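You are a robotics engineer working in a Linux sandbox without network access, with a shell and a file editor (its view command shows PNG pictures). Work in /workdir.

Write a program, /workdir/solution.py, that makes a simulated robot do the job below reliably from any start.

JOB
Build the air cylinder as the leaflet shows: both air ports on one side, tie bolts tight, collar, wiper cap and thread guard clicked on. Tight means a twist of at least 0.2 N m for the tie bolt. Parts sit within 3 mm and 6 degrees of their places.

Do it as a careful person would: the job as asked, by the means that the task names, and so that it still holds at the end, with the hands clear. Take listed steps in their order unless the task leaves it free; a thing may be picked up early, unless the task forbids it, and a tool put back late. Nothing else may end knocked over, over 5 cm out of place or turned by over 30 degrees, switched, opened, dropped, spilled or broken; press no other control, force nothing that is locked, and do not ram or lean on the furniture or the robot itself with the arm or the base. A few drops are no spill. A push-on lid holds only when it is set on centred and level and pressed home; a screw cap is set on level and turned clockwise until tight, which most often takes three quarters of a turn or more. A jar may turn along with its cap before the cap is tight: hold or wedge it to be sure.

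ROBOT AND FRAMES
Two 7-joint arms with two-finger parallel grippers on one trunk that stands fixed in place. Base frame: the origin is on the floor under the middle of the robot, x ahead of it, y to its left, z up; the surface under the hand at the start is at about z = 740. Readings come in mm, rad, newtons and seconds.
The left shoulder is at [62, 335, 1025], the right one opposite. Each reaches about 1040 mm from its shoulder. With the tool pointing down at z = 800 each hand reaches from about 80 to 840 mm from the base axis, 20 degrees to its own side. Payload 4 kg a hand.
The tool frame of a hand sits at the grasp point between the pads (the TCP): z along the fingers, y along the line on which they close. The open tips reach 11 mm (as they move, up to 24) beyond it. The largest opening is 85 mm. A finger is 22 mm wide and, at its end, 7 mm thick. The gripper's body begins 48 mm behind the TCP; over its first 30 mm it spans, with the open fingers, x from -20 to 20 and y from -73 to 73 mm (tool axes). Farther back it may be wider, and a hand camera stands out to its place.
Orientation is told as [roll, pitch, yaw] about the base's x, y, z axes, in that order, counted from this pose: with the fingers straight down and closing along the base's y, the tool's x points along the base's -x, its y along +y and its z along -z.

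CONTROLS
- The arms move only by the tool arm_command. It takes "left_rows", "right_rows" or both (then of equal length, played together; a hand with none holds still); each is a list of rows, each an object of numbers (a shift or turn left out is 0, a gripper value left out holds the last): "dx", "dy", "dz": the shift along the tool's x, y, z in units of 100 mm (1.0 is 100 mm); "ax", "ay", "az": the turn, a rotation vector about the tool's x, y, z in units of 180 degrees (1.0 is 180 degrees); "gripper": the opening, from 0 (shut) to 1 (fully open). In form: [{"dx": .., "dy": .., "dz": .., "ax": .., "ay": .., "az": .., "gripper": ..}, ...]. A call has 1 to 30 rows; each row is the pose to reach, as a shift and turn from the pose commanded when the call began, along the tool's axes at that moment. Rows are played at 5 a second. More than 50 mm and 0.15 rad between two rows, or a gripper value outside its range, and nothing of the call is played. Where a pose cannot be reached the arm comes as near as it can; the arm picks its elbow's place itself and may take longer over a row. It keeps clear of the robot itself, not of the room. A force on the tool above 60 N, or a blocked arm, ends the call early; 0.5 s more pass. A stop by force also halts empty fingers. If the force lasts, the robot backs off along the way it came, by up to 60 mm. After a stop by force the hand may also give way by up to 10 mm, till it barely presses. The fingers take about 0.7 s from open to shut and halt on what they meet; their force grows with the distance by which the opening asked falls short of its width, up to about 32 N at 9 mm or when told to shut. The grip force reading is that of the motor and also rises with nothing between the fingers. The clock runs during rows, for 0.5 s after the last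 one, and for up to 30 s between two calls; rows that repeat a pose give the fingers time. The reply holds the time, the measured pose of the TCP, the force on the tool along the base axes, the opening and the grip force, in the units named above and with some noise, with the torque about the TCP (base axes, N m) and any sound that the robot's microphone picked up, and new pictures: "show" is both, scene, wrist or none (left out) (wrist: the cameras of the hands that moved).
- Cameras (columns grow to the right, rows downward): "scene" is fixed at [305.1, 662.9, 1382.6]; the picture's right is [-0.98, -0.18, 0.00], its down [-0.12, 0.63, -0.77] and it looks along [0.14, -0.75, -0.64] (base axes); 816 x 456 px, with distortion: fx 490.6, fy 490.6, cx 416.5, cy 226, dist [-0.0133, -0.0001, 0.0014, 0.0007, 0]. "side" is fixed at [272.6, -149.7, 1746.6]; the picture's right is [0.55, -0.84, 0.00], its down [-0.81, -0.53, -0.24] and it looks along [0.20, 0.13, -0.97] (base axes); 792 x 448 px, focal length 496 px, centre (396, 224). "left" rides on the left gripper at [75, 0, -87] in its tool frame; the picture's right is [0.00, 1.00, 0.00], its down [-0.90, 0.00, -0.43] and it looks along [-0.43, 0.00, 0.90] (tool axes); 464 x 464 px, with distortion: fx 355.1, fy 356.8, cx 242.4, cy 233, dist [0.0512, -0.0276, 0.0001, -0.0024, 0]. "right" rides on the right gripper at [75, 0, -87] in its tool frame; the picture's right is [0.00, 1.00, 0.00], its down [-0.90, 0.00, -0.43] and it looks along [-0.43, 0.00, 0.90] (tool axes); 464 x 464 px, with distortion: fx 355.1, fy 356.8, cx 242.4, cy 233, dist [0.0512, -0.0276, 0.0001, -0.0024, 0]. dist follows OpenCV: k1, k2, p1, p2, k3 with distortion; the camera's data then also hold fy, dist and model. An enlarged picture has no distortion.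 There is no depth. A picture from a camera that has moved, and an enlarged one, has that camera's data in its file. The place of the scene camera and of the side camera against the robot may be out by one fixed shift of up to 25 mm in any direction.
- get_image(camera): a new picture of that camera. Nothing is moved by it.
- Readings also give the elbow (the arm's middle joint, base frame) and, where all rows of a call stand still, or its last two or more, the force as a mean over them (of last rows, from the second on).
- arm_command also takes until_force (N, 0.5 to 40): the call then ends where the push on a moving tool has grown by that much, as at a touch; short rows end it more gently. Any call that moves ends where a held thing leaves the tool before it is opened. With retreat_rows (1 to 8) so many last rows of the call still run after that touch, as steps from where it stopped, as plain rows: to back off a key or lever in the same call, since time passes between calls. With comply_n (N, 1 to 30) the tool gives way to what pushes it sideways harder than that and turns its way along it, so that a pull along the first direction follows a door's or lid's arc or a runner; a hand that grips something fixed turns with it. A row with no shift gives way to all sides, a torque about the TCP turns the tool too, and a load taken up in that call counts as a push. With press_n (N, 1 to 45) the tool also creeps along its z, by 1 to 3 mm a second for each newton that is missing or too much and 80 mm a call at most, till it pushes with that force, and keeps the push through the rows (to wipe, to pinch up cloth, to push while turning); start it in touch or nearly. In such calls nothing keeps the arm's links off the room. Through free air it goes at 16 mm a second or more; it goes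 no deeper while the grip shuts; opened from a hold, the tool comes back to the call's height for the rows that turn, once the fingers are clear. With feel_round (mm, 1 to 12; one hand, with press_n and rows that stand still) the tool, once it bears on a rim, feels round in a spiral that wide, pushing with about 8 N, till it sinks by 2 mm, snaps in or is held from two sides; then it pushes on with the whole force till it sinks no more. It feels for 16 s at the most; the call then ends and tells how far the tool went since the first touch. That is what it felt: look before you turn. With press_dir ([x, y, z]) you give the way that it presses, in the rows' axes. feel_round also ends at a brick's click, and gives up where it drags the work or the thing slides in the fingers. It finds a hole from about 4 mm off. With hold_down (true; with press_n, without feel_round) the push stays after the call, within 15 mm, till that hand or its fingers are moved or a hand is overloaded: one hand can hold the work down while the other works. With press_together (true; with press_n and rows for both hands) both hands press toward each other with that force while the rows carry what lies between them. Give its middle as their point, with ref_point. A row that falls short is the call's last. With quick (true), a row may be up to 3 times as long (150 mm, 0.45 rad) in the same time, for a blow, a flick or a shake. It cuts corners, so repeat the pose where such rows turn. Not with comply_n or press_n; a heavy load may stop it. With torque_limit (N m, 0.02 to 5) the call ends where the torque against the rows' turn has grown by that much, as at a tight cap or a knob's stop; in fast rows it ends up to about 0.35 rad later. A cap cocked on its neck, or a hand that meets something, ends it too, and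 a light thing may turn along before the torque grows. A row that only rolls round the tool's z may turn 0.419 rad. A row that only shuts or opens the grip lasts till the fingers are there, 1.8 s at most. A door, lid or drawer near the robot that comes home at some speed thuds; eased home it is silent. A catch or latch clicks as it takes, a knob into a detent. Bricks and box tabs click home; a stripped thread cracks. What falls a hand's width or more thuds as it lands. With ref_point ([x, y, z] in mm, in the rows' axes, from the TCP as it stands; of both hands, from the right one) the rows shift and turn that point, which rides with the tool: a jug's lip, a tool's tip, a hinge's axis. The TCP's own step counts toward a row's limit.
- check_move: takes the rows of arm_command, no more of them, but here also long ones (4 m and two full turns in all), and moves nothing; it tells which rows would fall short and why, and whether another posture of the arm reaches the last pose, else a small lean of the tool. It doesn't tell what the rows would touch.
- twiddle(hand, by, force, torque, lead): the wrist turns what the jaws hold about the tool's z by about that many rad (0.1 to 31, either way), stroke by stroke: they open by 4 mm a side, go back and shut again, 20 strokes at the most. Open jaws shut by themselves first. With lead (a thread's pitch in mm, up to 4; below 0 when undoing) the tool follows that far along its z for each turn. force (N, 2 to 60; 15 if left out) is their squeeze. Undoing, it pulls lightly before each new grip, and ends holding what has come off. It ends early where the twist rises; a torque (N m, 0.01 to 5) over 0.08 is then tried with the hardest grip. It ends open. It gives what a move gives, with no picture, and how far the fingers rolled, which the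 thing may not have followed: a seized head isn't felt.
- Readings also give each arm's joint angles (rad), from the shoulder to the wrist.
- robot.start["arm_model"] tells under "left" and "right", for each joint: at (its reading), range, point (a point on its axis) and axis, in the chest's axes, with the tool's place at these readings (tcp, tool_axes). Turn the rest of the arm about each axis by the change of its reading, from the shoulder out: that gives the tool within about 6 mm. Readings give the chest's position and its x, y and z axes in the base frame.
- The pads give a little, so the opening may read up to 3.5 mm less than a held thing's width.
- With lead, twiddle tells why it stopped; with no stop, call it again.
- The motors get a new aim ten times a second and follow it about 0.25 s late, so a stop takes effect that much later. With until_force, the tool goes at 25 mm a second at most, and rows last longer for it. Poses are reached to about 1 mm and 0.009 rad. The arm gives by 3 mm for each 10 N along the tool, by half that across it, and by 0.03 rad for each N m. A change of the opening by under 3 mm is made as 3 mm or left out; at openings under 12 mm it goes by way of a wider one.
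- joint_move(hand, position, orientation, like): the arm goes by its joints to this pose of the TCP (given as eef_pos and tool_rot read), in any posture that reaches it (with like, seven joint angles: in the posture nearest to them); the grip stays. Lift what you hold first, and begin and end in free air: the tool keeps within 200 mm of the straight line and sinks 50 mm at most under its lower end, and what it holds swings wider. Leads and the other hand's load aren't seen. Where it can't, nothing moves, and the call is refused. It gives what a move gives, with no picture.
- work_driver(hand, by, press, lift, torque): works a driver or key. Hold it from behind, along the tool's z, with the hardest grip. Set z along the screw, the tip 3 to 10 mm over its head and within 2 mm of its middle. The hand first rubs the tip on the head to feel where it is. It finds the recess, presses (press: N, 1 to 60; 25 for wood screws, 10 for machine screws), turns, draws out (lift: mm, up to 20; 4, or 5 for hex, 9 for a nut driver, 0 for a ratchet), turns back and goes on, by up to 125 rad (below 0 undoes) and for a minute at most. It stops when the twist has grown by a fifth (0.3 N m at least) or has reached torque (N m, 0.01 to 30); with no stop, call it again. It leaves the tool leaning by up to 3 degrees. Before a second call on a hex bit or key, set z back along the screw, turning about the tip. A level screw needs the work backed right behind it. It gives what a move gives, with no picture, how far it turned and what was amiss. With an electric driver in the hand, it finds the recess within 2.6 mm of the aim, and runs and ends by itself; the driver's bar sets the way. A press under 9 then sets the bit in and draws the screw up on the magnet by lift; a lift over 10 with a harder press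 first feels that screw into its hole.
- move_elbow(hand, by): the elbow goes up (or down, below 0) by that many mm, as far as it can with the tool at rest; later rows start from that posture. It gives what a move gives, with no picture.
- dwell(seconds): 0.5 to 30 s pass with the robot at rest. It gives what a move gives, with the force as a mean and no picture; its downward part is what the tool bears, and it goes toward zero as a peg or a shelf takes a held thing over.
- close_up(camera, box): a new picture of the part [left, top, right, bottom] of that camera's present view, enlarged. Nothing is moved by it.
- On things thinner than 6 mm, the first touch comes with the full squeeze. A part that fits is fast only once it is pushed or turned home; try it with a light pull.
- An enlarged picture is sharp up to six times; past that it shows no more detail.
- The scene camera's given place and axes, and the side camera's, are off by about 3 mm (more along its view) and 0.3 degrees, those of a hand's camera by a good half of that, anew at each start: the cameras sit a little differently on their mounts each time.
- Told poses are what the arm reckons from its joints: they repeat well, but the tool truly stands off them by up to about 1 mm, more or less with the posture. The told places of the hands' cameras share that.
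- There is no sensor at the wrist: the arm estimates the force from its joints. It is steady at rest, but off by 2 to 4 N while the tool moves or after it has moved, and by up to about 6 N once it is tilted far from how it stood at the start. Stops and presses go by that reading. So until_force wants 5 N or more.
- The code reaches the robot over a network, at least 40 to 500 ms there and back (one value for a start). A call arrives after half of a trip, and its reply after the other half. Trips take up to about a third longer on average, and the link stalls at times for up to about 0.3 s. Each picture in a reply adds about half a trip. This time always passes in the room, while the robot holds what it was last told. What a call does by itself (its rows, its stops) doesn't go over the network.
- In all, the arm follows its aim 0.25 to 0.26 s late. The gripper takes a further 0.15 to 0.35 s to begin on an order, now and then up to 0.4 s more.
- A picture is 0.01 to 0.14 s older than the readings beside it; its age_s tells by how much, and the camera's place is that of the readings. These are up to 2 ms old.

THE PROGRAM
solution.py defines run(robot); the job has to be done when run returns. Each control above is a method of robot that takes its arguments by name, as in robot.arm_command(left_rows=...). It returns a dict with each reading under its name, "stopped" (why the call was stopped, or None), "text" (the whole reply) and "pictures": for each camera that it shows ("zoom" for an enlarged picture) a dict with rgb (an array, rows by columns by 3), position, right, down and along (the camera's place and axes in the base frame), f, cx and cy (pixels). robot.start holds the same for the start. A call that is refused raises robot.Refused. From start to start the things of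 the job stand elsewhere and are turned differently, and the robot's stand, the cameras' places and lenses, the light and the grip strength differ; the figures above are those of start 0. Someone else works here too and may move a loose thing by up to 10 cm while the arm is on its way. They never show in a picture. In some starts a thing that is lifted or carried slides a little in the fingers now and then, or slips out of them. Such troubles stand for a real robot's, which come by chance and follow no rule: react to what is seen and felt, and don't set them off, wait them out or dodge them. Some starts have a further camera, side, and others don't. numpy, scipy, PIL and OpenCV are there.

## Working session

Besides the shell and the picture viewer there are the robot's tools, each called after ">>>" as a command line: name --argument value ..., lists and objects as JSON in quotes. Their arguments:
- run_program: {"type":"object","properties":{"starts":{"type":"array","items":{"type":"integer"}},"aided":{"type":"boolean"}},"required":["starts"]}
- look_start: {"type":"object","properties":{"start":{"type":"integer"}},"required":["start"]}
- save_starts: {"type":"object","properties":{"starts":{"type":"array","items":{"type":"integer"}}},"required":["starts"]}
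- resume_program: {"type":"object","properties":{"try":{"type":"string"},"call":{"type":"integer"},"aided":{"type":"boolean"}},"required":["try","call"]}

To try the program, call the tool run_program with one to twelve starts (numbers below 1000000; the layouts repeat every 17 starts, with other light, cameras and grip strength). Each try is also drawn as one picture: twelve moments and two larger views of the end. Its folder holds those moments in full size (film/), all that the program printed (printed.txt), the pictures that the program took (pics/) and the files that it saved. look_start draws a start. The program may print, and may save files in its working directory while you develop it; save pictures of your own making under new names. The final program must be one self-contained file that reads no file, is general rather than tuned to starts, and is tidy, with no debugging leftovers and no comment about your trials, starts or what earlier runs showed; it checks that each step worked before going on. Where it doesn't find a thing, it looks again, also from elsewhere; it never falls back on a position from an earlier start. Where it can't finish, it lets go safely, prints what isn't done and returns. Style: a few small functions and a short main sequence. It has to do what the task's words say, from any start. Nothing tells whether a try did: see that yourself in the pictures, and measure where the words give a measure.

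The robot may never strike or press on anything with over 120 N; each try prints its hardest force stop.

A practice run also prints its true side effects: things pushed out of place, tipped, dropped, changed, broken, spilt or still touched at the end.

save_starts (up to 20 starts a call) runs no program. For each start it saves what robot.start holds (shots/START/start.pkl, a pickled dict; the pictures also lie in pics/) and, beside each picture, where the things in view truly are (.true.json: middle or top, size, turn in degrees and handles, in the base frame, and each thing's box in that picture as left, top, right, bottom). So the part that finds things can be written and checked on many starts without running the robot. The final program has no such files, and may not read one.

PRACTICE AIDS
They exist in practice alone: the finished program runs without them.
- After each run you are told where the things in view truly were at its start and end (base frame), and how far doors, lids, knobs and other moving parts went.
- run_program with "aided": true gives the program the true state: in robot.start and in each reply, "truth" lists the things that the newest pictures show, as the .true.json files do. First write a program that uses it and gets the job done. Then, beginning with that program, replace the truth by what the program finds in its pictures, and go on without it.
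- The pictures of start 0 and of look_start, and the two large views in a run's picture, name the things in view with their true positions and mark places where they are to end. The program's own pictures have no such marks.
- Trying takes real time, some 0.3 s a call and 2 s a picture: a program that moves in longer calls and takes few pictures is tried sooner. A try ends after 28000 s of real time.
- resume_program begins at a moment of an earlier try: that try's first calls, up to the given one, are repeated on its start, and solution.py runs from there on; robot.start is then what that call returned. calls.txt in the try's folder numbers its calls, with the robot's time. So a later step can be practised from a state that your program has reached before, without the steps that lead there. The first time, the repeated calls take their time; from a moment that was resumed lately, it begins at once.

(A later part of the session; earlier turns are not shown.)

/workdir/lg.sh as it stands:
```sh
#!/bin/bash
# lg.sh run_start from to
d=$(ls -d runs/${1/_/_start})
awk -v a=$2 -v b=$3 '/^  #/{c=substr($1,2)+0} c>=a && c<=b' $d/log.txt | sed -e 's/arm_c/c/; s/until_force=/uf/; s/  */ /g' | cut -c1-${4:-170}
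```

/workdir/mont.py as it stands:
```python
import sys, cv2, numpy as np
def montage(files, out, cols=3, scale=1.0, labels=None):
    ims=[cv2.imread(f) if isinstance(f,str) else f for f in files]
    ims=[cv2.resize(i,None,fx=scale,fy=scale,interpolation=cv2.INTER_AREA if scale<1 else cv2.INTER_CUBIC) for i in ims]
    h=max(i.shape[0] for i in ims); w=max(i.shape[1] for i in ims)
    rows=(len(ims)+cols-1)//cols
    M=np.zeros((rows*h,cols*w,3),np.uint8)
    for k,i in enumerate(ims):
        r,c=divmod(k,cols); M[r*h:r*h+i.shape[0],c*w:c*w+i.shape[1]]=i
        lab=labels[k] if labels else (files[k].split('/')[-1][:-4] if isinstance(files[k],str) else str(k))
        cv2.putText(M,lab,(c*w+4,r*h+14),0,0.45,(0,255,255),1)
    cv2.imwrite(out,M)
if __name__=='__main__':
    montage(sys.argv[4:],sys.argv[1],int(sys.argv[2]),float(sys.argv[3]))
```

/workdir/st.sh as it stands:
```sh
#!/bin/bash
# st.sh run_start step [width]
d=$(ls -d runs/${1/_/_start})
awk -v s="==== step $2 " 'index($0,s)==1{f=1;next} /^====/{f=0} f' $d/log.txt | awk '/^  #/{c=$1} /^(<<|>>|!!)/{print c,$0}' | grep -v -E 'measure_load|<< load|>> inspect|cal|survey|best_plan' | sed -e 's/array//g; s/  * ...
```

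View /workdir/runs/049_start116/film.png

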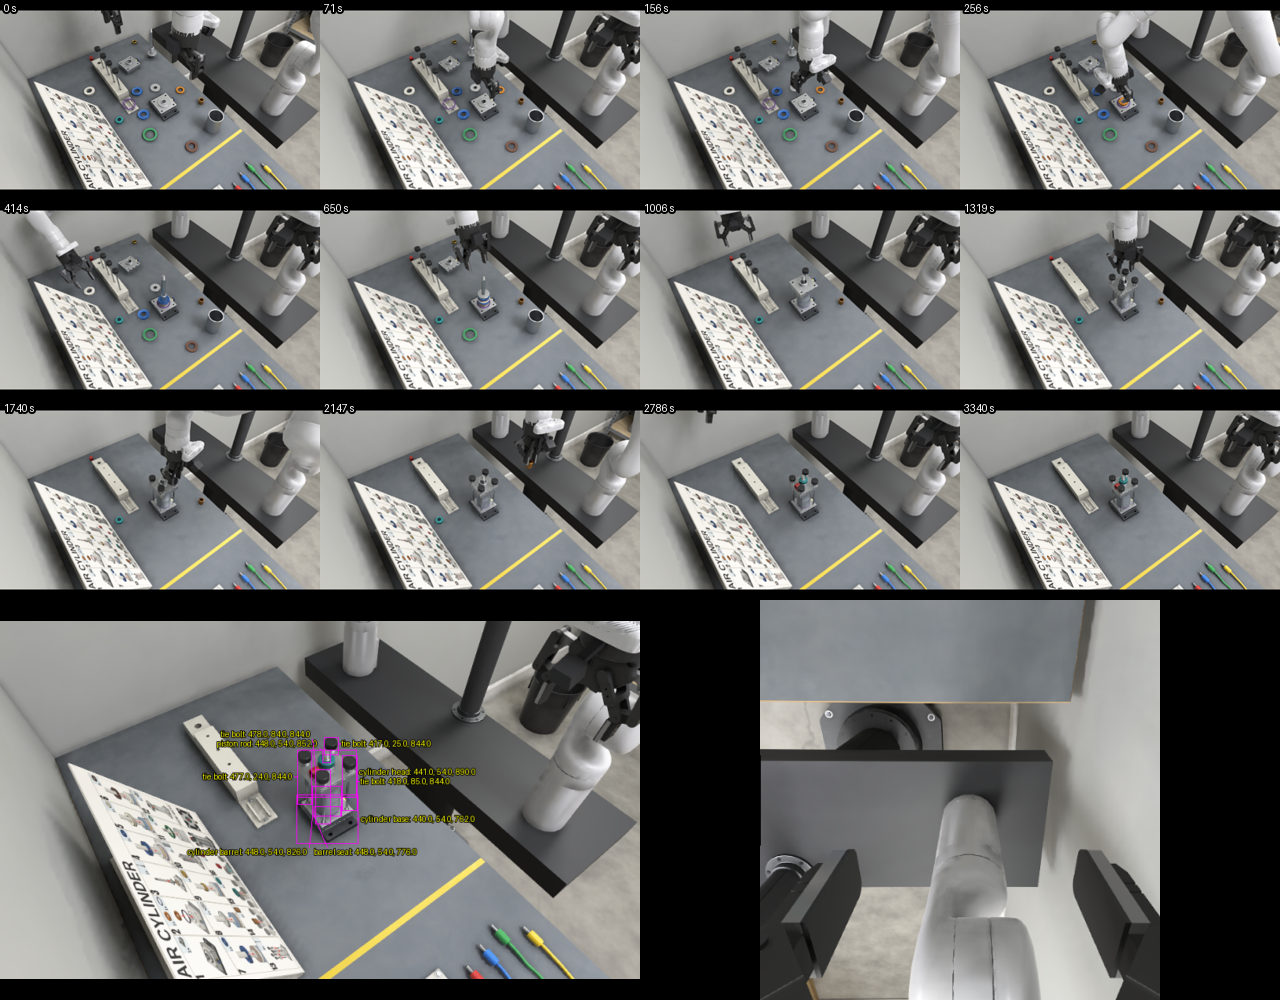

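```bash
cd /workdir; ./st.sh 049_113 9 200; ./lg.sh 049_113 326 334 170; ./lg.sh 049_116 841 888 150 | grep -v -E 'joint|uf12'; cat sf.py se.py; ls runs/049_start116/pics | sed -n '1,3p'
```

```text
#321 >> pick collar [477.24 -254.89 740. ] right cost 2.1 lean 0.0 rise 31
#330 >> put goal [470.37 71.8 838. ] entry 940
#333 !! Trouble: the collar slipped out of the fingers
#366 << inspect None
#378 << identify collar near [494. -6. 756.] views 3 score 0.39 (([492.66, -6.78, 754.49]), ([0.05, 1. , 0.01])) 3s
#378 << plan_aside collar cost 4.0 (([347.5 , 25.5 , 752.14]), ([-0.87, 0. , 0.5 ]), 28) 11s
#378 >> set_aside 
#378 >> pick collar [492.4 -12.28 754.45] left cost 4.0 lean 0.37 rise 0
#387 >> put goal [347.5 25.5 752.14] entry 752
#406 << identify collar near [343. 26. 755.] views 3 score 0.77 (([354.39, 24.19, 745.5 ]), ([0., 0., 1.])) 2s
#406 >> pick collar [354.39 24.19 740. ] left cost 1.2 lean 0.07 rise 31
#415 >> put goal [468.16 73.32 838. ] entry 940
#429 << inspect (([-0.18, -0.25, 0.74]), ([0.3, 0. , 0.1]))
#429 >> press_home 
#445 << inspect (([-0.15, -0.78, 1.31]), ([0.4, 0.1, -0.1]))
#445 !! Trouble: the collar is not home
#472 << inspect (([-0.21, -0.58, 0.18]), ([0.3, -0.1, 92.8]))
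#472 >> press_home 
#487 << inspect (([-0.03, 0.1 , -0.24]), ([0.1, -0.2, -0.2]))
#487 !! Trouble: the collar is not home
#514 << inspect (([-0.2 , -0.14, 0.21]), ([0.3, -0.1, 92.8]))
 #326 c r t830.4 n2 p[475.5, -254.2, 804.9] F[0.4, 0.4, 0.9] w42.4
 #327 c r t833.4 n12 uf6 p[475.3, -254.5, 764.3] F[1.1, 0.5, 0.3] w42.4
 #328 c r t835.4 n4 p[475.4, -254.5, 764.5] F[1.4, 0.4, 0.2] w28.1
 #329 c r t837.3 n6 p[475.6, -254.6, 784.8] F[1.2, 0.0, -0.8] w28.1
 #330 c r t838.7 n4 p[474.7, -254.2, 815.3] F[1.3, -0.2, -0.8] w28.1
>> put goal [470.37 71.8 838. ] entry 940
 #331 c r t840.6 n6 p[474.5, -254.2, 985.2] F[1.5, -0.3, -0.2] w28.1
 #332 joint r t847.7 n0 p[492.3, 7.7, 988.2] F[0.8, 1.1, 0.5] w0.0 STOP stopped (right hand): the held thing left the tool; the commanded pose HEARD thud
 #333 c r t849.7 n4 p[492.6, 7.2, 987.9] F[1.0, 0.5, 0.4] w36.0
!! Trouble: the collar slipped out of the fingers
>> survey 
 #334 joint r t853.0 n0 p[239.6, -330.2, 1120.2] F[1.7, 0.9, -0.1] w36.0
 #841 close_up left
 fit thread guard [448.39 54.71 967.96] moved [-0.02 1.34 -0.54] rot [ 4.8 1.8 179.1] score 0.10 col 0.06 vis 1.00
 fit thread guard [447.38 52.08 968.05] moved [-0.42 1.11 -0.38] rot [ -2.9 -3.9 134.9] score 0.08 col 0.08 vis 1.00
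<< inspect None
 judged 0.01 dz 43.4 col 0.08 vis 1.00
 #844 close_up left
 #845 c l t2648.7 n3 p[590.7, -100.0, 972.4] F[0.7, 1.5, -0.1] w85.3
 #848 close_up left
 #849 c l t2665.7 n3 p[660.9, 25.3, 973.5] F[-0.6, 2.6, 1.1] w85.3
 #852 close_up left
<< identify thread guard near [660. -81. 749.] views 3 score 0.54 (array([660.39, -81.66, 748.85]), array([0., 0., 1.])) 3s
<< best_plan cost 5.6 0s
>> pick thread guard [660.39 -81.66 740. ] left cost 5.6 lean 0.15 rise 0
 #853 c l t2676.5 n2 p[658.6, -79.9, 973.7] F[0.2, 1.9, 0.3] w85.3
 #859 close_up left
 fit thread guard [659.73 -81.8 740.08] moved [-0.66 -0.14 0.08] rot [-0. -0. 0.] score 0.25 col 0.98 vis 1.00
 #860 c l t2688.5 n2 p[656.9, -82.5, 810.7] F[-0.6, 1.3, 0.1] w32.8
 #861 c l t2691.4 n12 uf6 p[657.6, -81.6, 769.8] F[-0.7, 0.5, 0.3] w32.8
 #862 c l t2693.2 n4 p[657.7, -81.7, 770.2] F[-0.1, -0.2, 0.9] w18.7
 #863 c l t2694.9 n6 p[656.7, -82.3, 790.2] F[0.2, 1.2, -0.9] w18.7
 #864 c l t2696.3 n4 p[657.2, -82.3, 820.5] F[1.0, 1.9, -1.0] w18.7
>> put goal [448.21 53.47 925. ] entry 940
 #865 c l t2697.5 n3 p[656.3, -81.9, 862.8] F[-0.2, 1.3, -0.6] w18.7
 #866 c l t2698.6 n3 p[656.9, -81.0, 905.3] F[1.4, 2.1, -0.1] w18.7
 #867 c l t2699.8 n3 p[656.6, -81.7, 947.2] F[-0.1, 1.5, 0.2] w18.7
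 #868 c l t2700.9 n3 p[657.1, -82.0, 989.8] F[0.4, 1.3, -1.0] w18.7
>> measure_load 
 #871 close_up left
 fit thread guard [451.43 53.28 955.53] moved [2.91 0.04 2.65] rot [-0.5 -7.7 -0.9] score 0.26 col 0.77 vis 0.73
 fit thread guard [449.75 53.45 951.6 ] moved [ 1.23 0.21 -1.28] rot [ -0.9 -13. -0.9] score 0.27 col 0.74 vis 0.77
<< load [-1.54 0.01 31.54] world tilt [ -0.9 -13. -0.9]
 #872 close_up left
 fit head [448.34 53.78 870.85] moved [ 0.13 0.31 -0.15] rot [ -0. -0. 178.6] score 0.58 col 0.87 vis 0.28
 #873 c l t2707.7 n3 p[452.7, 52.8, 977.1] F[0.5, 2.0, -0.1] w18.7
 #874 c l t2709.4 n6 uf6 p[453.0, 52.9, 970.4] F[-0.3, 1.6, 1.2] w18.7 STOP stopped in row 6 (left hand): the force on the tool changed by as much
 #875 c l t2726.5 n9 press_n=8 p[457.2, 51.7, 969.2] F[1.4, 1.6, 7.2] w18.7
 #876 c l t2727.7 n3 uf6 p[457.5, 51.6, 969.1] F[1.3, 0.8, 0.7] w18.7 STOP stopped in row 3 (left hand): the force on the tool changed by as much
 #877 c l t2730.0 n9 press_n=25 p[462.7, 51.1, 947.4] F[3.5, 4.5, 21.0] w18.7
 #878 c l t2732.2 n4 p[463.0, 51.3, 948.0] F[-0.5, 2.5, 2.2] w32.8
 #879 c l t2733.8 n5 p[457.7, 51.7, 959.1] F[0.4, 0.8, -0.1] w32.8
 #880 c l t2734.9 n3 p[463.7, 50.7, 972.0] F[1.0, 1.7, 0.4] w32.8
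>> inspect 
 #883 close_up left
 fit head [448.11 53.3 870.95] moved [-0.22 -0.47 -0.05] rot [ 0. 0. 179.2] score 0.57 col 0.99 vis 0.25
 #884 close_up left
 fit thread guard [447.81 51.01 930.23] moved [-0.5 -1.89 0.73] rot [ -1.6 -1.1 179. ] score 0.18 col 0.60 vis 1.00
 fit thread guard [446.92 51.84 930.03] moved [-0.49 0.13 0.61] rot [ 6.5 5.9 -45.1] score 0.18 col 0.73 vis 1.00
 #887 close_up left
 fit head [448.47 54.12 871.2 ] moved [0.35 0.81 0.2 ] rot [ 0. -0. 179.4] score 0.52 col 0.76 vis 0.28
 #888 close_up left
 fit thread guard [447.63 54.41 949.83] moved [-0.14 0.1 0.83] rot [ -2.8 1.5 179.4] score 0.35 col 0.06 vis 1.00
 fit thread guard [448.14 55.19 950.84] moved [0.98 1.17 0.41] rot [-2.8 3.1 44.9] score 0.38 col 0.06 vis 1.00
<< inspect None
 judged 0.14 dz 4.4 col 0.72 vis 1.00
!! Trouble: the thread guard is not seen on the cylinder
>> survey 
# show fits: sf.py runs/dir [from] [to] [name]
import sys,ol,pickle,cv2,numpy as np,glob
from mont import montage
g=ol.src()
def fits(d,lo=0,hi=1e9,name=''):
    D=pickle.load(open(d+'/dev.pkl','rb')); zs=sorted(glob.glob(d+'/pics/*zoom.png'),key=lambda f:int(f.split('/')[-1].split('_')[0]))
    calls=[int(l.split()[0].strip('#')) for l in open(d+'/log.txt') if l.split()[1:2]==['close_up']]
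    zs=zs[len(zs)-len(calls):]
    for f in D['fits']:
        if lo<=f[0]<=hi and name in f[1] and f[0] in calls:
            v=g['View'](ol.load(zs[calls.index(f[0])])); v.eye,v.axes,v.grey=f[7:10]; v.hidden=np.unpackbits(f[10])[:v.hidden.size].reshape(v.hidden.shape).copy()
            yield f,v
if __name__=='__main__':
    ims,labs=[],[]
    for spec in sys.argv[1:]:
        a=spec.split(':'); d=glob.glob('runs/'+a[0].replace('_','_*')+'*')[0]
        for f,v in fits(d,int(a[1]) if a[1:] else 0,int(a[2]) if a[2:] else int(a[1]) if a[1:] else 1e9,a[3] if a[3:] else ''):
            im=ol.draw(v,[(g['SHAPES']['tie bolt'] if f[1]=='tip' else g['Part'](f[1],f[4],f[5]).gauge,f[4],f[5],(0,255,0))],1.0)
            cs=cv2.findContours(v.hidden,cv2.RETR_EXTERNAL,cv2.CHAIN_APPROX_SIMPLE)[0]; cv2.drawContours(im,cs,-1,(0,0,255),1)
            ims.append(im); labs.append(f'{a[0]} #{f[0]} {f[1]} {f[6]:.2f}')
    n=len(ims); montage(ims,'m1.png',min(n,3 if n<=9 else 4),1.0 if n<=9 else 0.8,labs); print(n)
# show exams: se.py run_start:call ...
import sys,ol,pickle,cv2,numpy as np,glob
from mont import montage
g=ol.src()
def exams(spec):
    a=spec.split(':'); d=glob.glob('runs/'+a[0].replace('_','_*')+'*')[0]
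    for e in pickle.load(open(d+'/dev.pkl','rb'))['exams'] or []:
        if len(a)==1 or int(a[1])<=e['call']<=int(a[-1]):
            vs=[]
            for told,eye,axes,grey,hand in e['views']:
                v=g['View'](told); v.eye,v.axes,v.grey=eye,axes,grey; v.hand=np.unpackbits(hand)[:v.hidden.size].reshape(v.hidden.shape).copy(); v.hidden=v.hand.copy(); vs.append(v)
            b=g['Bench'](); b.rack,b.leaflet=e['bench'][:2]; b.loose,b.built=[[g['Part'](*t) for t in L] for L in e['bench'][2:]]
            yield a[0],e,vs,b
if __name__=='__main__':
    ims,labs=[],[]
    for spec in sys.argv[1:]:
        for r,e,vs,b in exams(spec):
            for v in vs:
                im=ol.draw(v,[(g['SHAPES'][e['name']],*e['part'],(0,255,0))] if e['part'] else [],1.0)
                if e['part']:
                    u=v.project(g['Part'](e['name'],*e['part']).middle).astype(int); h=int(v.focal[0]/v.depth(e['part'][0])*max(60,g['SHAPES'][e['name']].height*.7)); u=np.clip(u,h,len(im)-h)
                    if 2*h<len(im): im=cv2.resize(im[u[1]-h:u[1]+h,u[0]-h:u[0]+h],im.shape[:2])
                ims.append(im); labs.append(f"{r} #{e['call']} {e['name']} {e['score']:.2f}")
    n=len(ims); montage(ims,'m1.png',3 if n<=6 else 6,0.75 if n<=6 else 0.55,labs); print(n)
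000_left.json
000_left.png
000_right.json
```

```bash
cd /workdir; python3 se.py 049_116:852; cp m1.png m2.png; python3 sf.py 049_116:801:801 049_116:859:859 049_116:871:871; ./lg.sh 049_113 412 487 150 | grep -v -E 'joint|uf12'
```

```text
3
4
 #412 c l t1050.0 n12 uf6 p[355.2, 24.2, 765.5] F[1.8, 0.4, 0.7] w42.0
 #413 c l t1051.8 n4 p[355.3, 24.2, 765.6] F[2.0, 0.2, 1.3] w27.1
 #414 c l t1053.6 n6 p[355.6, 23.9, 786.0] F[2.3, 1.1, -1.2] w27.1
 #415 c l t1055.0 n4 p[355.5, 24.0, 815.8] F[0.0, 1.1, -0.4] w27.1
>> put goal [468.16 73.32 838. ] entry 940
 #416 c l t1056.9 n6 p[355.2, 24.4, 986.5] F[-1.6, 2.8, 1.0] w27.1
>> measure_load 
 #419 close_up left
 fit collar [468.81 73.21 952.97] moved [ 0.63 -0.05 0.29] rot [ 0. 0.2 27.4] score 0.59 col 0.86 vis 0.82
<< load [ 1.21 0.12 25.31] world tilt [ 0. 0.2 27.4]
 #420 close_up left
 fit base [468.66 72.02 740.21] moved [ 0.51 -1.3 0.21] rot [ 0. -0. 177.6] score 0.69 col 0.34 vis 0.38
 #421 c l t1061.1 n2 p[469.4, 72.5, 971.1] F[0.2, 1.2, 1.4] w27.1
 #422 c l t1066.9 n26 uf6 p[469.1, 72.3, 895.6] F[-1.9, 0.5, 1.4] w27.1
 #423 c l t1068.8 n4 p[469.0, 72.4, 895.7] F[-0.2, 0.0, 1.6] w42.0
 #424 c l t1070.4 n5 p[469.1, 71.9, 920.8] F[0.7, 3.2, -0.8] w42.4
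>> inspect 
 #425 c l t1071.7 n3 p[469.3, 72.0, 972.0] F[-0.3, 1.2, -1.7] w42.0
 #428 close_up left
 fit base [468.23 73.16 740.71] moved [-0.43 1.14 0.71] rot [ 0. 0. 177.6] score 0.78 col 0.78 vis 0.37
 #429 close_up left
 fit collar [468.06 72.9 838.74] moved [-0.68 -0.15 0.74] rot [ 0.3 0. 177.7] score 0.60 col 0.96 vis 0.71
<< inspect (array([-0.18, -0.25, 0.74]), array([0.3, 0. , 0.1]))
 judged 0.47 dz 0.0 col 0.97 vis 0.71
>> press_home 
 #430 c l t1082.8 n2 p[424.9, 60.6, 973.5] F[0.4, 1.2, 0.7] w85.2
 #431 c l t1084.0 n3 p[424.4, 60.6, 1013.5] F[2.5, 2.1, 2.5] w85.2
 #434 c l t1101.4 n4 p[467.8, 80.6, 896.0] F[1.0, 0.7, 2.4] w18.8
 #435 c l t1103.8 n9 uf6 p[468.7, 80.6, 874.5] F[0.0, 0.4, 7.3] w18.8
 #436 c l t1106.2 n9 press_n=30 p[469.2, 80.2, 874.3] F[-0.4, 1.1, 29.1] w19.2
 #437 c l t1107.5 n3 p[468.1, 80.3, 874.7] F[1.2, -0.8, 1.3] w18.8
 #438 c l t1108.7 n3 p[468.9, 80.0, 889.6] F[0.8, 1.6, 1.0] w18.8
 #439 c l t1110.7 n4 p[469.0, 80.2, 889.4] F[2.1, -0.3, 0.7] w29.5
>> inspect 
 #440 c l t1112.4 n4 p[469.1, 80.5, 975.6] F[1.9, 0.5, 0.1] w29.5
 #441 c l t1113.6 n3 p[469.1, 79.9, 1015.9] F[0.1, 1.1, -0.5] w29.5
 #444 close_up left
 fit base [468.23 73.2 740.56] moved [0. 0.04 0.56] rot [ 0. 0. 177.6] score 0.76 col 0.93 vis 0.37
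 #445 close_up left
 fit collar [468.08 72.43 839.31] moved [-0.05 -0.08 -0.19] rot [ 0.4 0.1 177.6] score 0.60 col 0.91 vis 0.65
<< inspect (array([-0.15, -0.78, 1.31]), array([ 0.4, 0.1, -0.1]))
 judged 0.42 dz 1.5 col 0.94 vis 0.65
!! Trouble: the collar is not home
>> survey 
 #446 c l t1128.5 n2 p[424.9, 61.5, 973.9] F[0.5, 2.6, 0.4] w85.2
 #451 get_image left
 #454 get_image left
 #457 get_image left
 #462 get_image right
 #465 get_image right
 #468 get_image right
<< survey missing [] rack [567.5 -40.5 740. ] base [468. 73. 740.] 0.00; barrel seal [468. 73. 774.] 0.00; bumper ring [468. 73. 780.] 0.00; piston ro
>> inspect 
 #471 close_up right
 fit base [470.25 71.91 739.25] moved [ 2.01 -1.29 -0.75] rot [ 0. -0. 177.8] score 0.76 col 0.47 vis 0.38
 #472 close_up right
 fit collar [470.06 71.56 837.86] moved [-0.09 0.05 -0.14] rot [ 0.2 -0.2 177.9] score 0.69 col 0.40 vis 0.72
 fit collar [470.03 71.33 838.18] moved [-0.11 -0.18 -1.92] rot [ 0.3 -0.1 -89.4] score 0.68 col 0.41 vis 0.72
<< inspect (array([-0.21, -0.58, 0.18]), array([ 0.3, -0.1, 92.8]))
 judged 0.24 dz 0.0 col 0.40 vis 0.72
>> press_home 
 #473 c r t1182.0 n2 p[467.6, 28.0, 973.1] F[0.7, 0.2, 0.2] w84.8
 #476 c r t1190.4 n4 p[470.0, 64.4, 894.8] F[1.0, 0.9, -0.4] w18.8
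 #477 c r t1192.8 n9 uf6 p[470.7, 65.0, 874.6] F[0.8, -0.1, 4.8] w18.8
 #478 c r t1195.2 n9 press_n=35 p[471.2, 65.6, 873.9] F[-2.8, -4.4, 35.5] w19.6
 #479 c r t1196.5 n3 p[470.8, 65.4, 874.4] F[1.4, 0.5, 11.3] w19.2
 #480 c r t1197.7 n3 p[471.0, 65.0, 882.3] F[0.8, 0.8, -0.7] w18.8
 #481 c r t1198.7 n2 p[471.0, 65.4, 888.4] F[1.2, 0.9, -1.1] w18.8
 #482 c r t1200.5 n4 p[471.0, 65.4, 888.4] F[1.2, 0.9, -1.1] w30.0
>> inspect 
 #483 c r t1202.1 n4 p[471.6, 64.3, 975.1] F[0.5, 0.4, -1.0] w30.0
 #486 close_up right
 fit base [470.12 71.79 739.06] moved [-0.13 -0.12 -0.94] rot [ 0. 0. 177.8] score 0.80 col 0.45 vis 0.38
 #487 close_up right
 fit collar [470.09 71.89 837.76] moved [ 0.07 0.2 -0.24] rot [ 0.1 -0.2 177.6] score 0.69 col 0.40 vis 0.71
 fit collar [470.07 71.74 838.03] moved [ 0.05 0.05 -2.07] rot [ 0.3 -0.1 -89.9] score 0.69 col 0.40 vis 0.71
<< inspect (array([-0.03, 0.1 , -0.24]), array([ 0.1, -0.2, -0.2]))
 judged 0.23 dz 0.0 col 0.40 vis 0.71
!! Trouble: the collar is not home
>> survey 
```

View /workdir/m2.png

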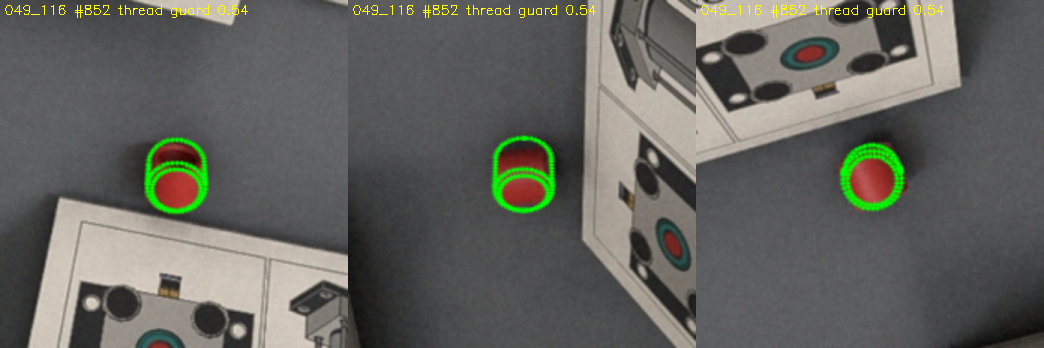

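View /workdir/m1.png

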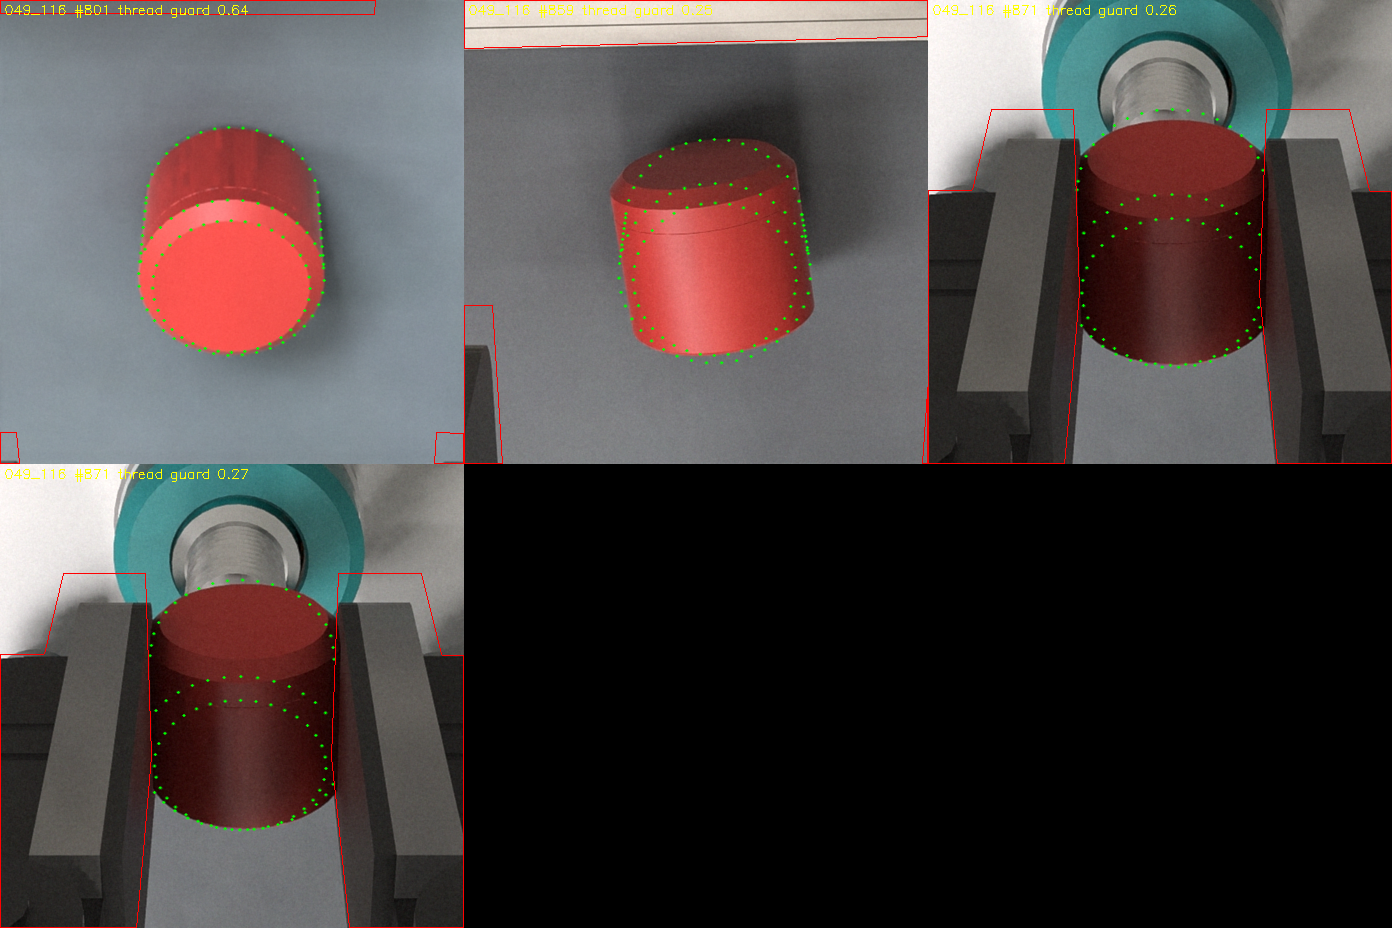

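```bash
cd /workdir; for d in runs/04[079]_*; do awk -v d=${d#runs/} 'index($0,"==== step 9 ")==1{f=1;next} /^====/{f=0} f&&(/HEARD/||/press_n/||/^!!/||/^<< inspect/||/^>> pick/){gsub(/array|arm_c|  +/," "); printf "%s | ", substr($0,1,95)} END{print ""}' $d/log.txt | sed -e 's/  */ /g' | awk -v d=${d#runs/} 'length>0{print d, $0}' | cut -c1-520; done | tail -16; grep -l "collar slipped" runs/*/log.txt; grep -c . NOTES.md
```

```text
047_start104 >> pick collar [594.37 -74.09 740. ] left cost 1.3 lean 0.07 rise 31 | << inspect ( ([-0.23, 0.24, 2.73]), ([-0. , 0.1, 0.1])) | #306 l t820.0 n9 press_n=25 p[538.8, 83.4, 875.6] F[-7.0, 3.8, 27.8] w17.1 HEARD snap | << inspect ( ([ 0.13, -0.22, 1.61]), ([ 0.1, -0.1, -0. ])) | 
047_start105 >> pick collar [ 389.99 -289.26 740. ] right cost 1.6 lean 0.3 rise 28 | << inspect ( ([-0.66, 0.32, 2.83]), ([-0.1, 0.1, -0.1])) | #306 r t807.8 n9 press_n=25 p[510.8, 17.4, 874.7] F[-5.7, -4.1, 25.6] w20.1 HEARD snap | << inspect ( ([0.08, 0.6 , 1.69]), ([-0.1, 0. , -0.1])) | 
047_start106 >> pick collar [ 457.74 -344.76 740. ] right cost 1.3 lean 0.15 rise 30 | << inspect ( ([-0.38, -0.06, 1.66]), ([-0.2, 0. , -0.1])) | #359 r t885.1 n9 press_n=25 p[522.5, 89.1, 875.2] F[-6.9, -5.9, 24.5] w17.6 HEARD snap | << inspect ( ([0.26, 0.16, 1.09]), ([-0.1, 0. , -0.2])) | 
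047_start108 >> pick collar [582.39 -86.44 740. ] left cost 0.8 lean 0.07 rise 31 | << inspect ( ([-0.02, 0.19, 2.66]), ([-0. , 0.1, 0.1])) | #427 l t1102.5 n9 press_n=25 p[528.4, 108.7, 874.7] F[-2.8, 2.3, 24.8] w15.9 HEARD snap | << inspect ( ([0.17, 0.03, 1.51]), ([ 0. , 0.1, -0.1])) | 
049_start107 >> pick collar [ 471.87 -326.97 740. ] right cost 1.2 lean 0.15 rise 30 | << inspect ( ([-0.57, -0.25, 2.31]), ([ -0.4, -0.3, -116. ])) | #405 r t1111.9 n9 press_n=25 p[605.8, 63.0, 874.5] F[-4.7, -4.5, 25.6] w20.0 HEARD snap | << inspect ( ([ 0.06, -0.15, 1.61]), ([ -0.2, -0.2, -116.2])) | 
049_start109 >> pick collar [ 539.35 -293.4 740. ] right cost 1.4 lean 0.07 rise 31 | << inspect ( ([-0.02, 0.19, 1.78]), ([ 0. , -0.2, 0.1])) | #355 r t936.2 n9 press_n=25 p[546.8, -64.7, 875.0] F[-3.4, -2.6, 23.9] w19.7 HEARD snap | << inspect ( ([ 0.35, -0.1 , 1.22]), ([ 0.2, -0.1, -0.3])) | 
049_start110 >> pick collar [ 353.62 -305.01 740. ] right cost 1.7 lean 0.3 rise 28 | << inspect ( ([-0.34, 0.5 , 1.3 ]), ([-0.2, -0.1, -0.1])) | #314 r t742.9 n9 press_n=25 p[401.6, -28.4, 874.2] F[-3.4, -4.3, 25.1] w20.0 HEARD snap | << inspect ( ([0.06, 0.18, 0.79]), ([ 0.1, -0.1, 0.1])) | 
049_start111 >> pick collar [ 303.12 -188.77 740. ] right cost 2.2 lean 0.3 rise 28 | << inspect ( ([0.34, 0.19, 2.22]), ([ -0.4, 0.1, -88.7])) | #341 r t861.9 n9 press_n=25 p[471.4, 69.2, 874.7] F[-3.9, -6.5, 24.9] w19.6 HEARD snap | << inspect ( ([ 0.41, -0.13, 1.67]), ([ -0.4, 0.3, -89.1])) | 
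049_start112 >> pick collar [571.19 -89.09 740. ] right cost 0.8 lean 0.07 rise 31 | << inspect ( ([-0.35, 0.04, 1.71]), ([ 0.2, -0.4, -0.1])) | #339 l t837.6 n9 press_n=25 p[623.9, 8.6, 875.0] F[-6.0, 1.3, 25.8] w19.6 HEARD snap | << inspect ( ([ 0. , -0.14, 1.43]), ([-0.1, -0.2, 0. ])) | 
049_start113 >> pick collar [ 477.24 -254.89 740. ] right cost 2.1 lean 0.0 rise 31 | #332 joint r t847.7 n0 p[492.3, 7.7, 988.2] F[0.8, 1.1, 0.5] w0.0 STOP stopped (right hand): t | !! Trouble: the collar slipped out of the fingers | << inspect None | >> pick collar [492.4 -12.28 754.45] left cost 4.0 lean 0.37 rise 0 | >> pick collar [354.39 24.19 740. ] left cost 1.2 lean 0.07 rise 31 | << inspect ( ([-0.18, -0.25, 0.74]), ([0.3, 0. , 0.1])) | #436 l t1106.2 n9 press_n=30 p[469.2, 80.2, 874.3] F[-0.4, 1.1, 29.1]
049_start114 >> pick collar [640.69 -56.41 740. ] right cost 0.6 lean 0.0 rise 31 | << inspect ( ([-0.18, -0. , 2.2 ]), ([-0.2, 0. , 0.2])) | #321 r t780.2 n9 press_n=25 p[502.7, -135.3, 874.4] F[-1.7, -3.2, 24.7] w19.8 HEARD snap | << inspect ( ([0.29, 0.22, 1.2 ]), ([ 0.1, -0.1, -0.1])) | 
049_start115 >> pick collar [405.48 -60.22 740. ] right cost 1.1 lean 0.15 rise 30 | << inspect ( ([0.41, 0.01, 2.74]), ([ 0.1, -0. , 0. ])) | #396 r t995.2 n9 press_n=25 p[536.4, 14.1, 875.8] F[-4.3, -5.4, 27.1] w17.2 HEARD snap | << inspect ( ([0.53, 0.34, 1.43]), ([ 0.4, -0.3, -0.1])) | 
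049_start116 >> pick collar [ 319.62 -410.63 740. ] right cost 2.0 lean 0.45 rise 25 | << inspect ( ([0.08, 0.24, 2.12]), ([-0.1, -0.1, 0.1])) | #308 r t719.9 n9 press_n=25 p[455.0, 51.4, 876.4] F[-3.4, -4.1, 24.1] w16.4 HEARD snap | << inspect ( ([0.54, 0.66, 0.22]), ([ 0.4, -0.1, -0.1])) | 
049_start117 >> pick collar [ 480.19 -100.32 740. ] right cost 0.9 lean 0.07 rise 31 | << inspect ( ([-0.65, -0.12, 2.55]), ([-0.2, -0.2, 0.1])) | #385 r t903.2 n9 press_n=25 p[561.5, 21.6, 875.2] F[-2.2, -3.4, 24.7] w20.1 HEARD snap | << inspect ( ([-0.1 , 0.32, 1.37]), ([ 0.1, -0.3, 0. ])) | 
049_start118 >> pick collar [ 587.81 -109.33 740. ] right cost 1.1 lean 0.07 rise 31 | << inspect ( ([-0.29, -0.09, 1.36]), ([-0. , -0.3, -0.1])) | #436 r t1161.7 n9 press_n=25 p[563.9, -18.8, 874.6] F[-4.2, -1.6, 25.7] w19.6 HEARD snap | << inspect ( ([0.22, 0.62, 0.29]), ([ 0.3, -0.3, -0.1])) | 
049_start119 >> pick collar [492.74 0.22 740. ] left cost 1.2 lean 0.0 rise 31 | << inspect ( ([-0.16, -0.11, 2.2 ]), ([-0. , -0.1, -0.1])) | #349 l t846.8 n9 press_n=25 p[447.2, 135.5, 874.6] F[-2.9, 2.6, 23.7] w19.6 HEARD snap | << inspect ( ([ 0.26, -0.37, 1.25]), ([-0. , 0.1, -0. ])) | 
runs/040_start92/log.txt
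runs/049_start113/log.txt
26
```

```bash
cd /workdir; python3 sf.py 049_113:325:325 049_113:382:383 049_113:410:410 049_113:419:419 049_113:429:429 049_113:472:472 049_114:300:335:collar
```

```text
10
```

View /workdir/m1.png

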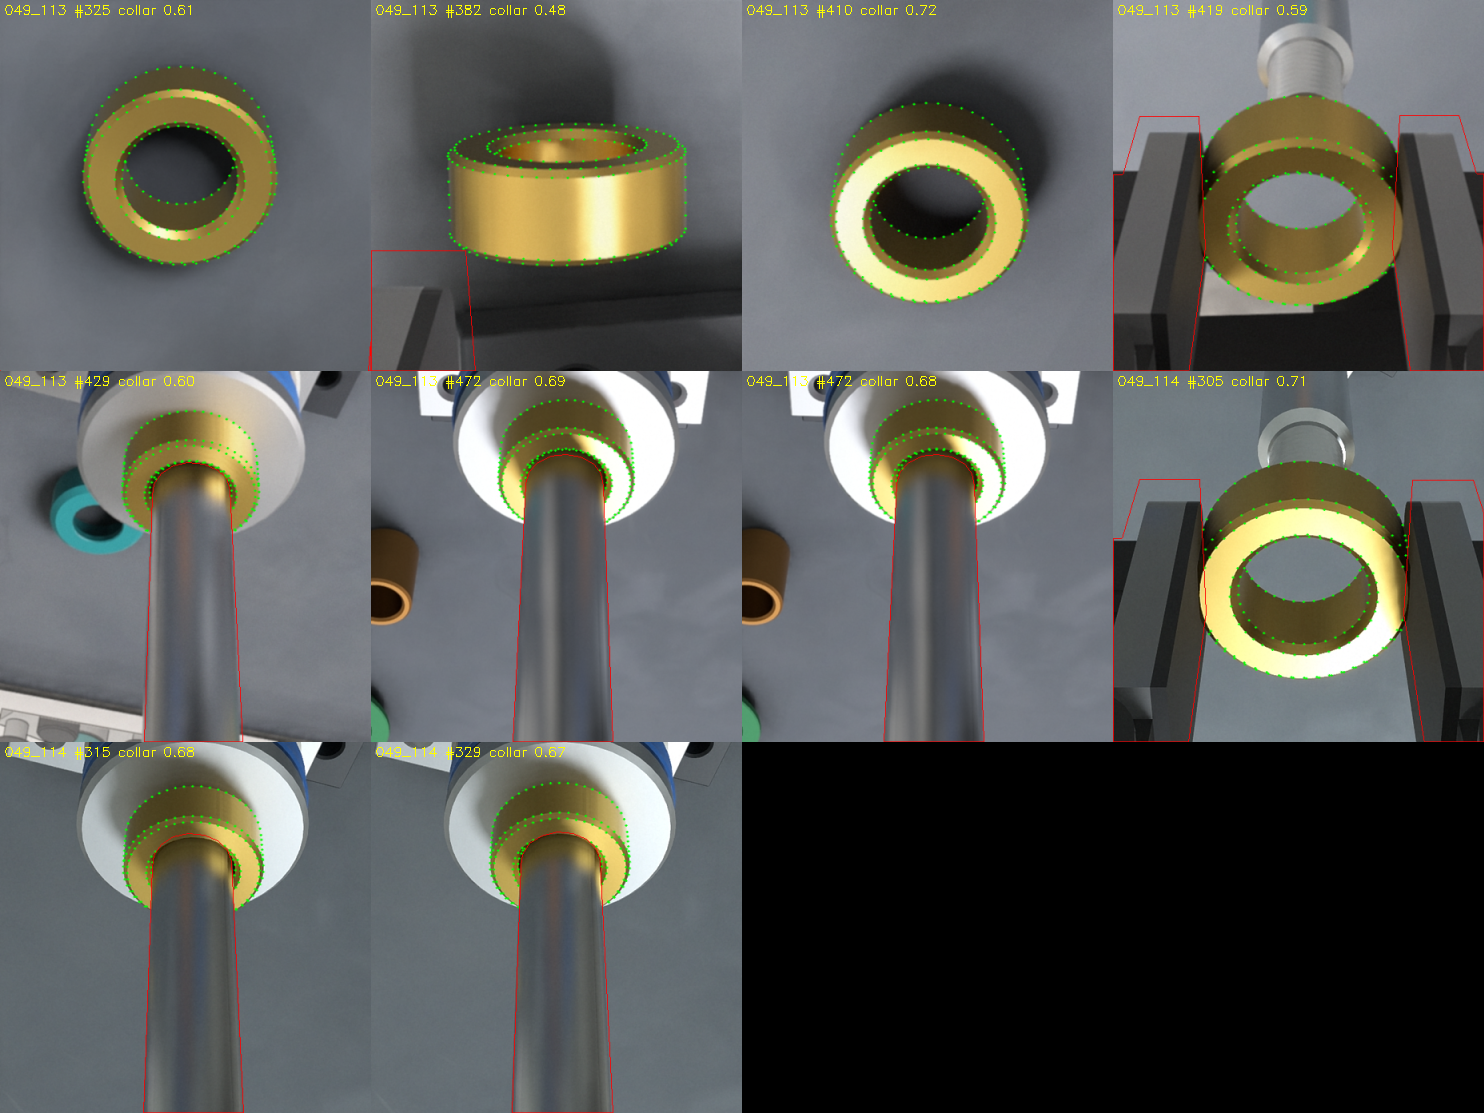

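```bash
cd /workdir; ./st.sh 040_92 9 200; awk 'index($0,"==== step 9 ")==1{f=1;next} /^====/{f=0} f&&(/HEARD/||/press_n/)' runs/040_start92/log.txt | cut -c1-170; ls runs/049_start113; grep -n -i -E "snap|click" runs/049_start113/*.txt | cut -c1-200 | head
```

```text
 >> pick collar [538.26 -294.53 740. ] right cost 0.9 lean 0.07 rise 31
#441 >> put goal [546.96 -58.93 838. ] entry 940
#443 !! DROP collar k 0.33 [552.68 -221.17 959.33]
#447 !! Trouble: the collar slipped out of the fingers
#478 << inspect None
#490 << identify collar near [554. -220. 746.] views 3 score 0.83 (([552.27, -220.17, 745.5 ]), ([0., 0., 1.])) 4s
#490 >> pick collar [552.27 -220.17 740. ] right cost 0.9 lean 0.07 rise 31
#499 >> put goal [547.15 -58.15 838. ] entry 940
#513 << inspect (([0.66, 0.4 , 0.89]), ([0.2, -0.2, -0.4]))
#513 >> press_home 
#530 << inspect (([0.52, 0.14, 1.38]), ([0.1, -0.1, -0.1]))
  #444 arm_c r t1149.1 n4  p[553.8, -221.1, 984.9] F[-0.8, -2.0, -1.4] w42.5 HEARD thud
  #520 arm_c r t1336.0 n9 press_n=30 p[540.6, -56.3, 874.0] F[-5.5, -4.3, 30.8] w20.0 HEARD snap
calls.txt
dev.pkl
film
film.png
log.txt
pics
printed.txt
solution.py
```

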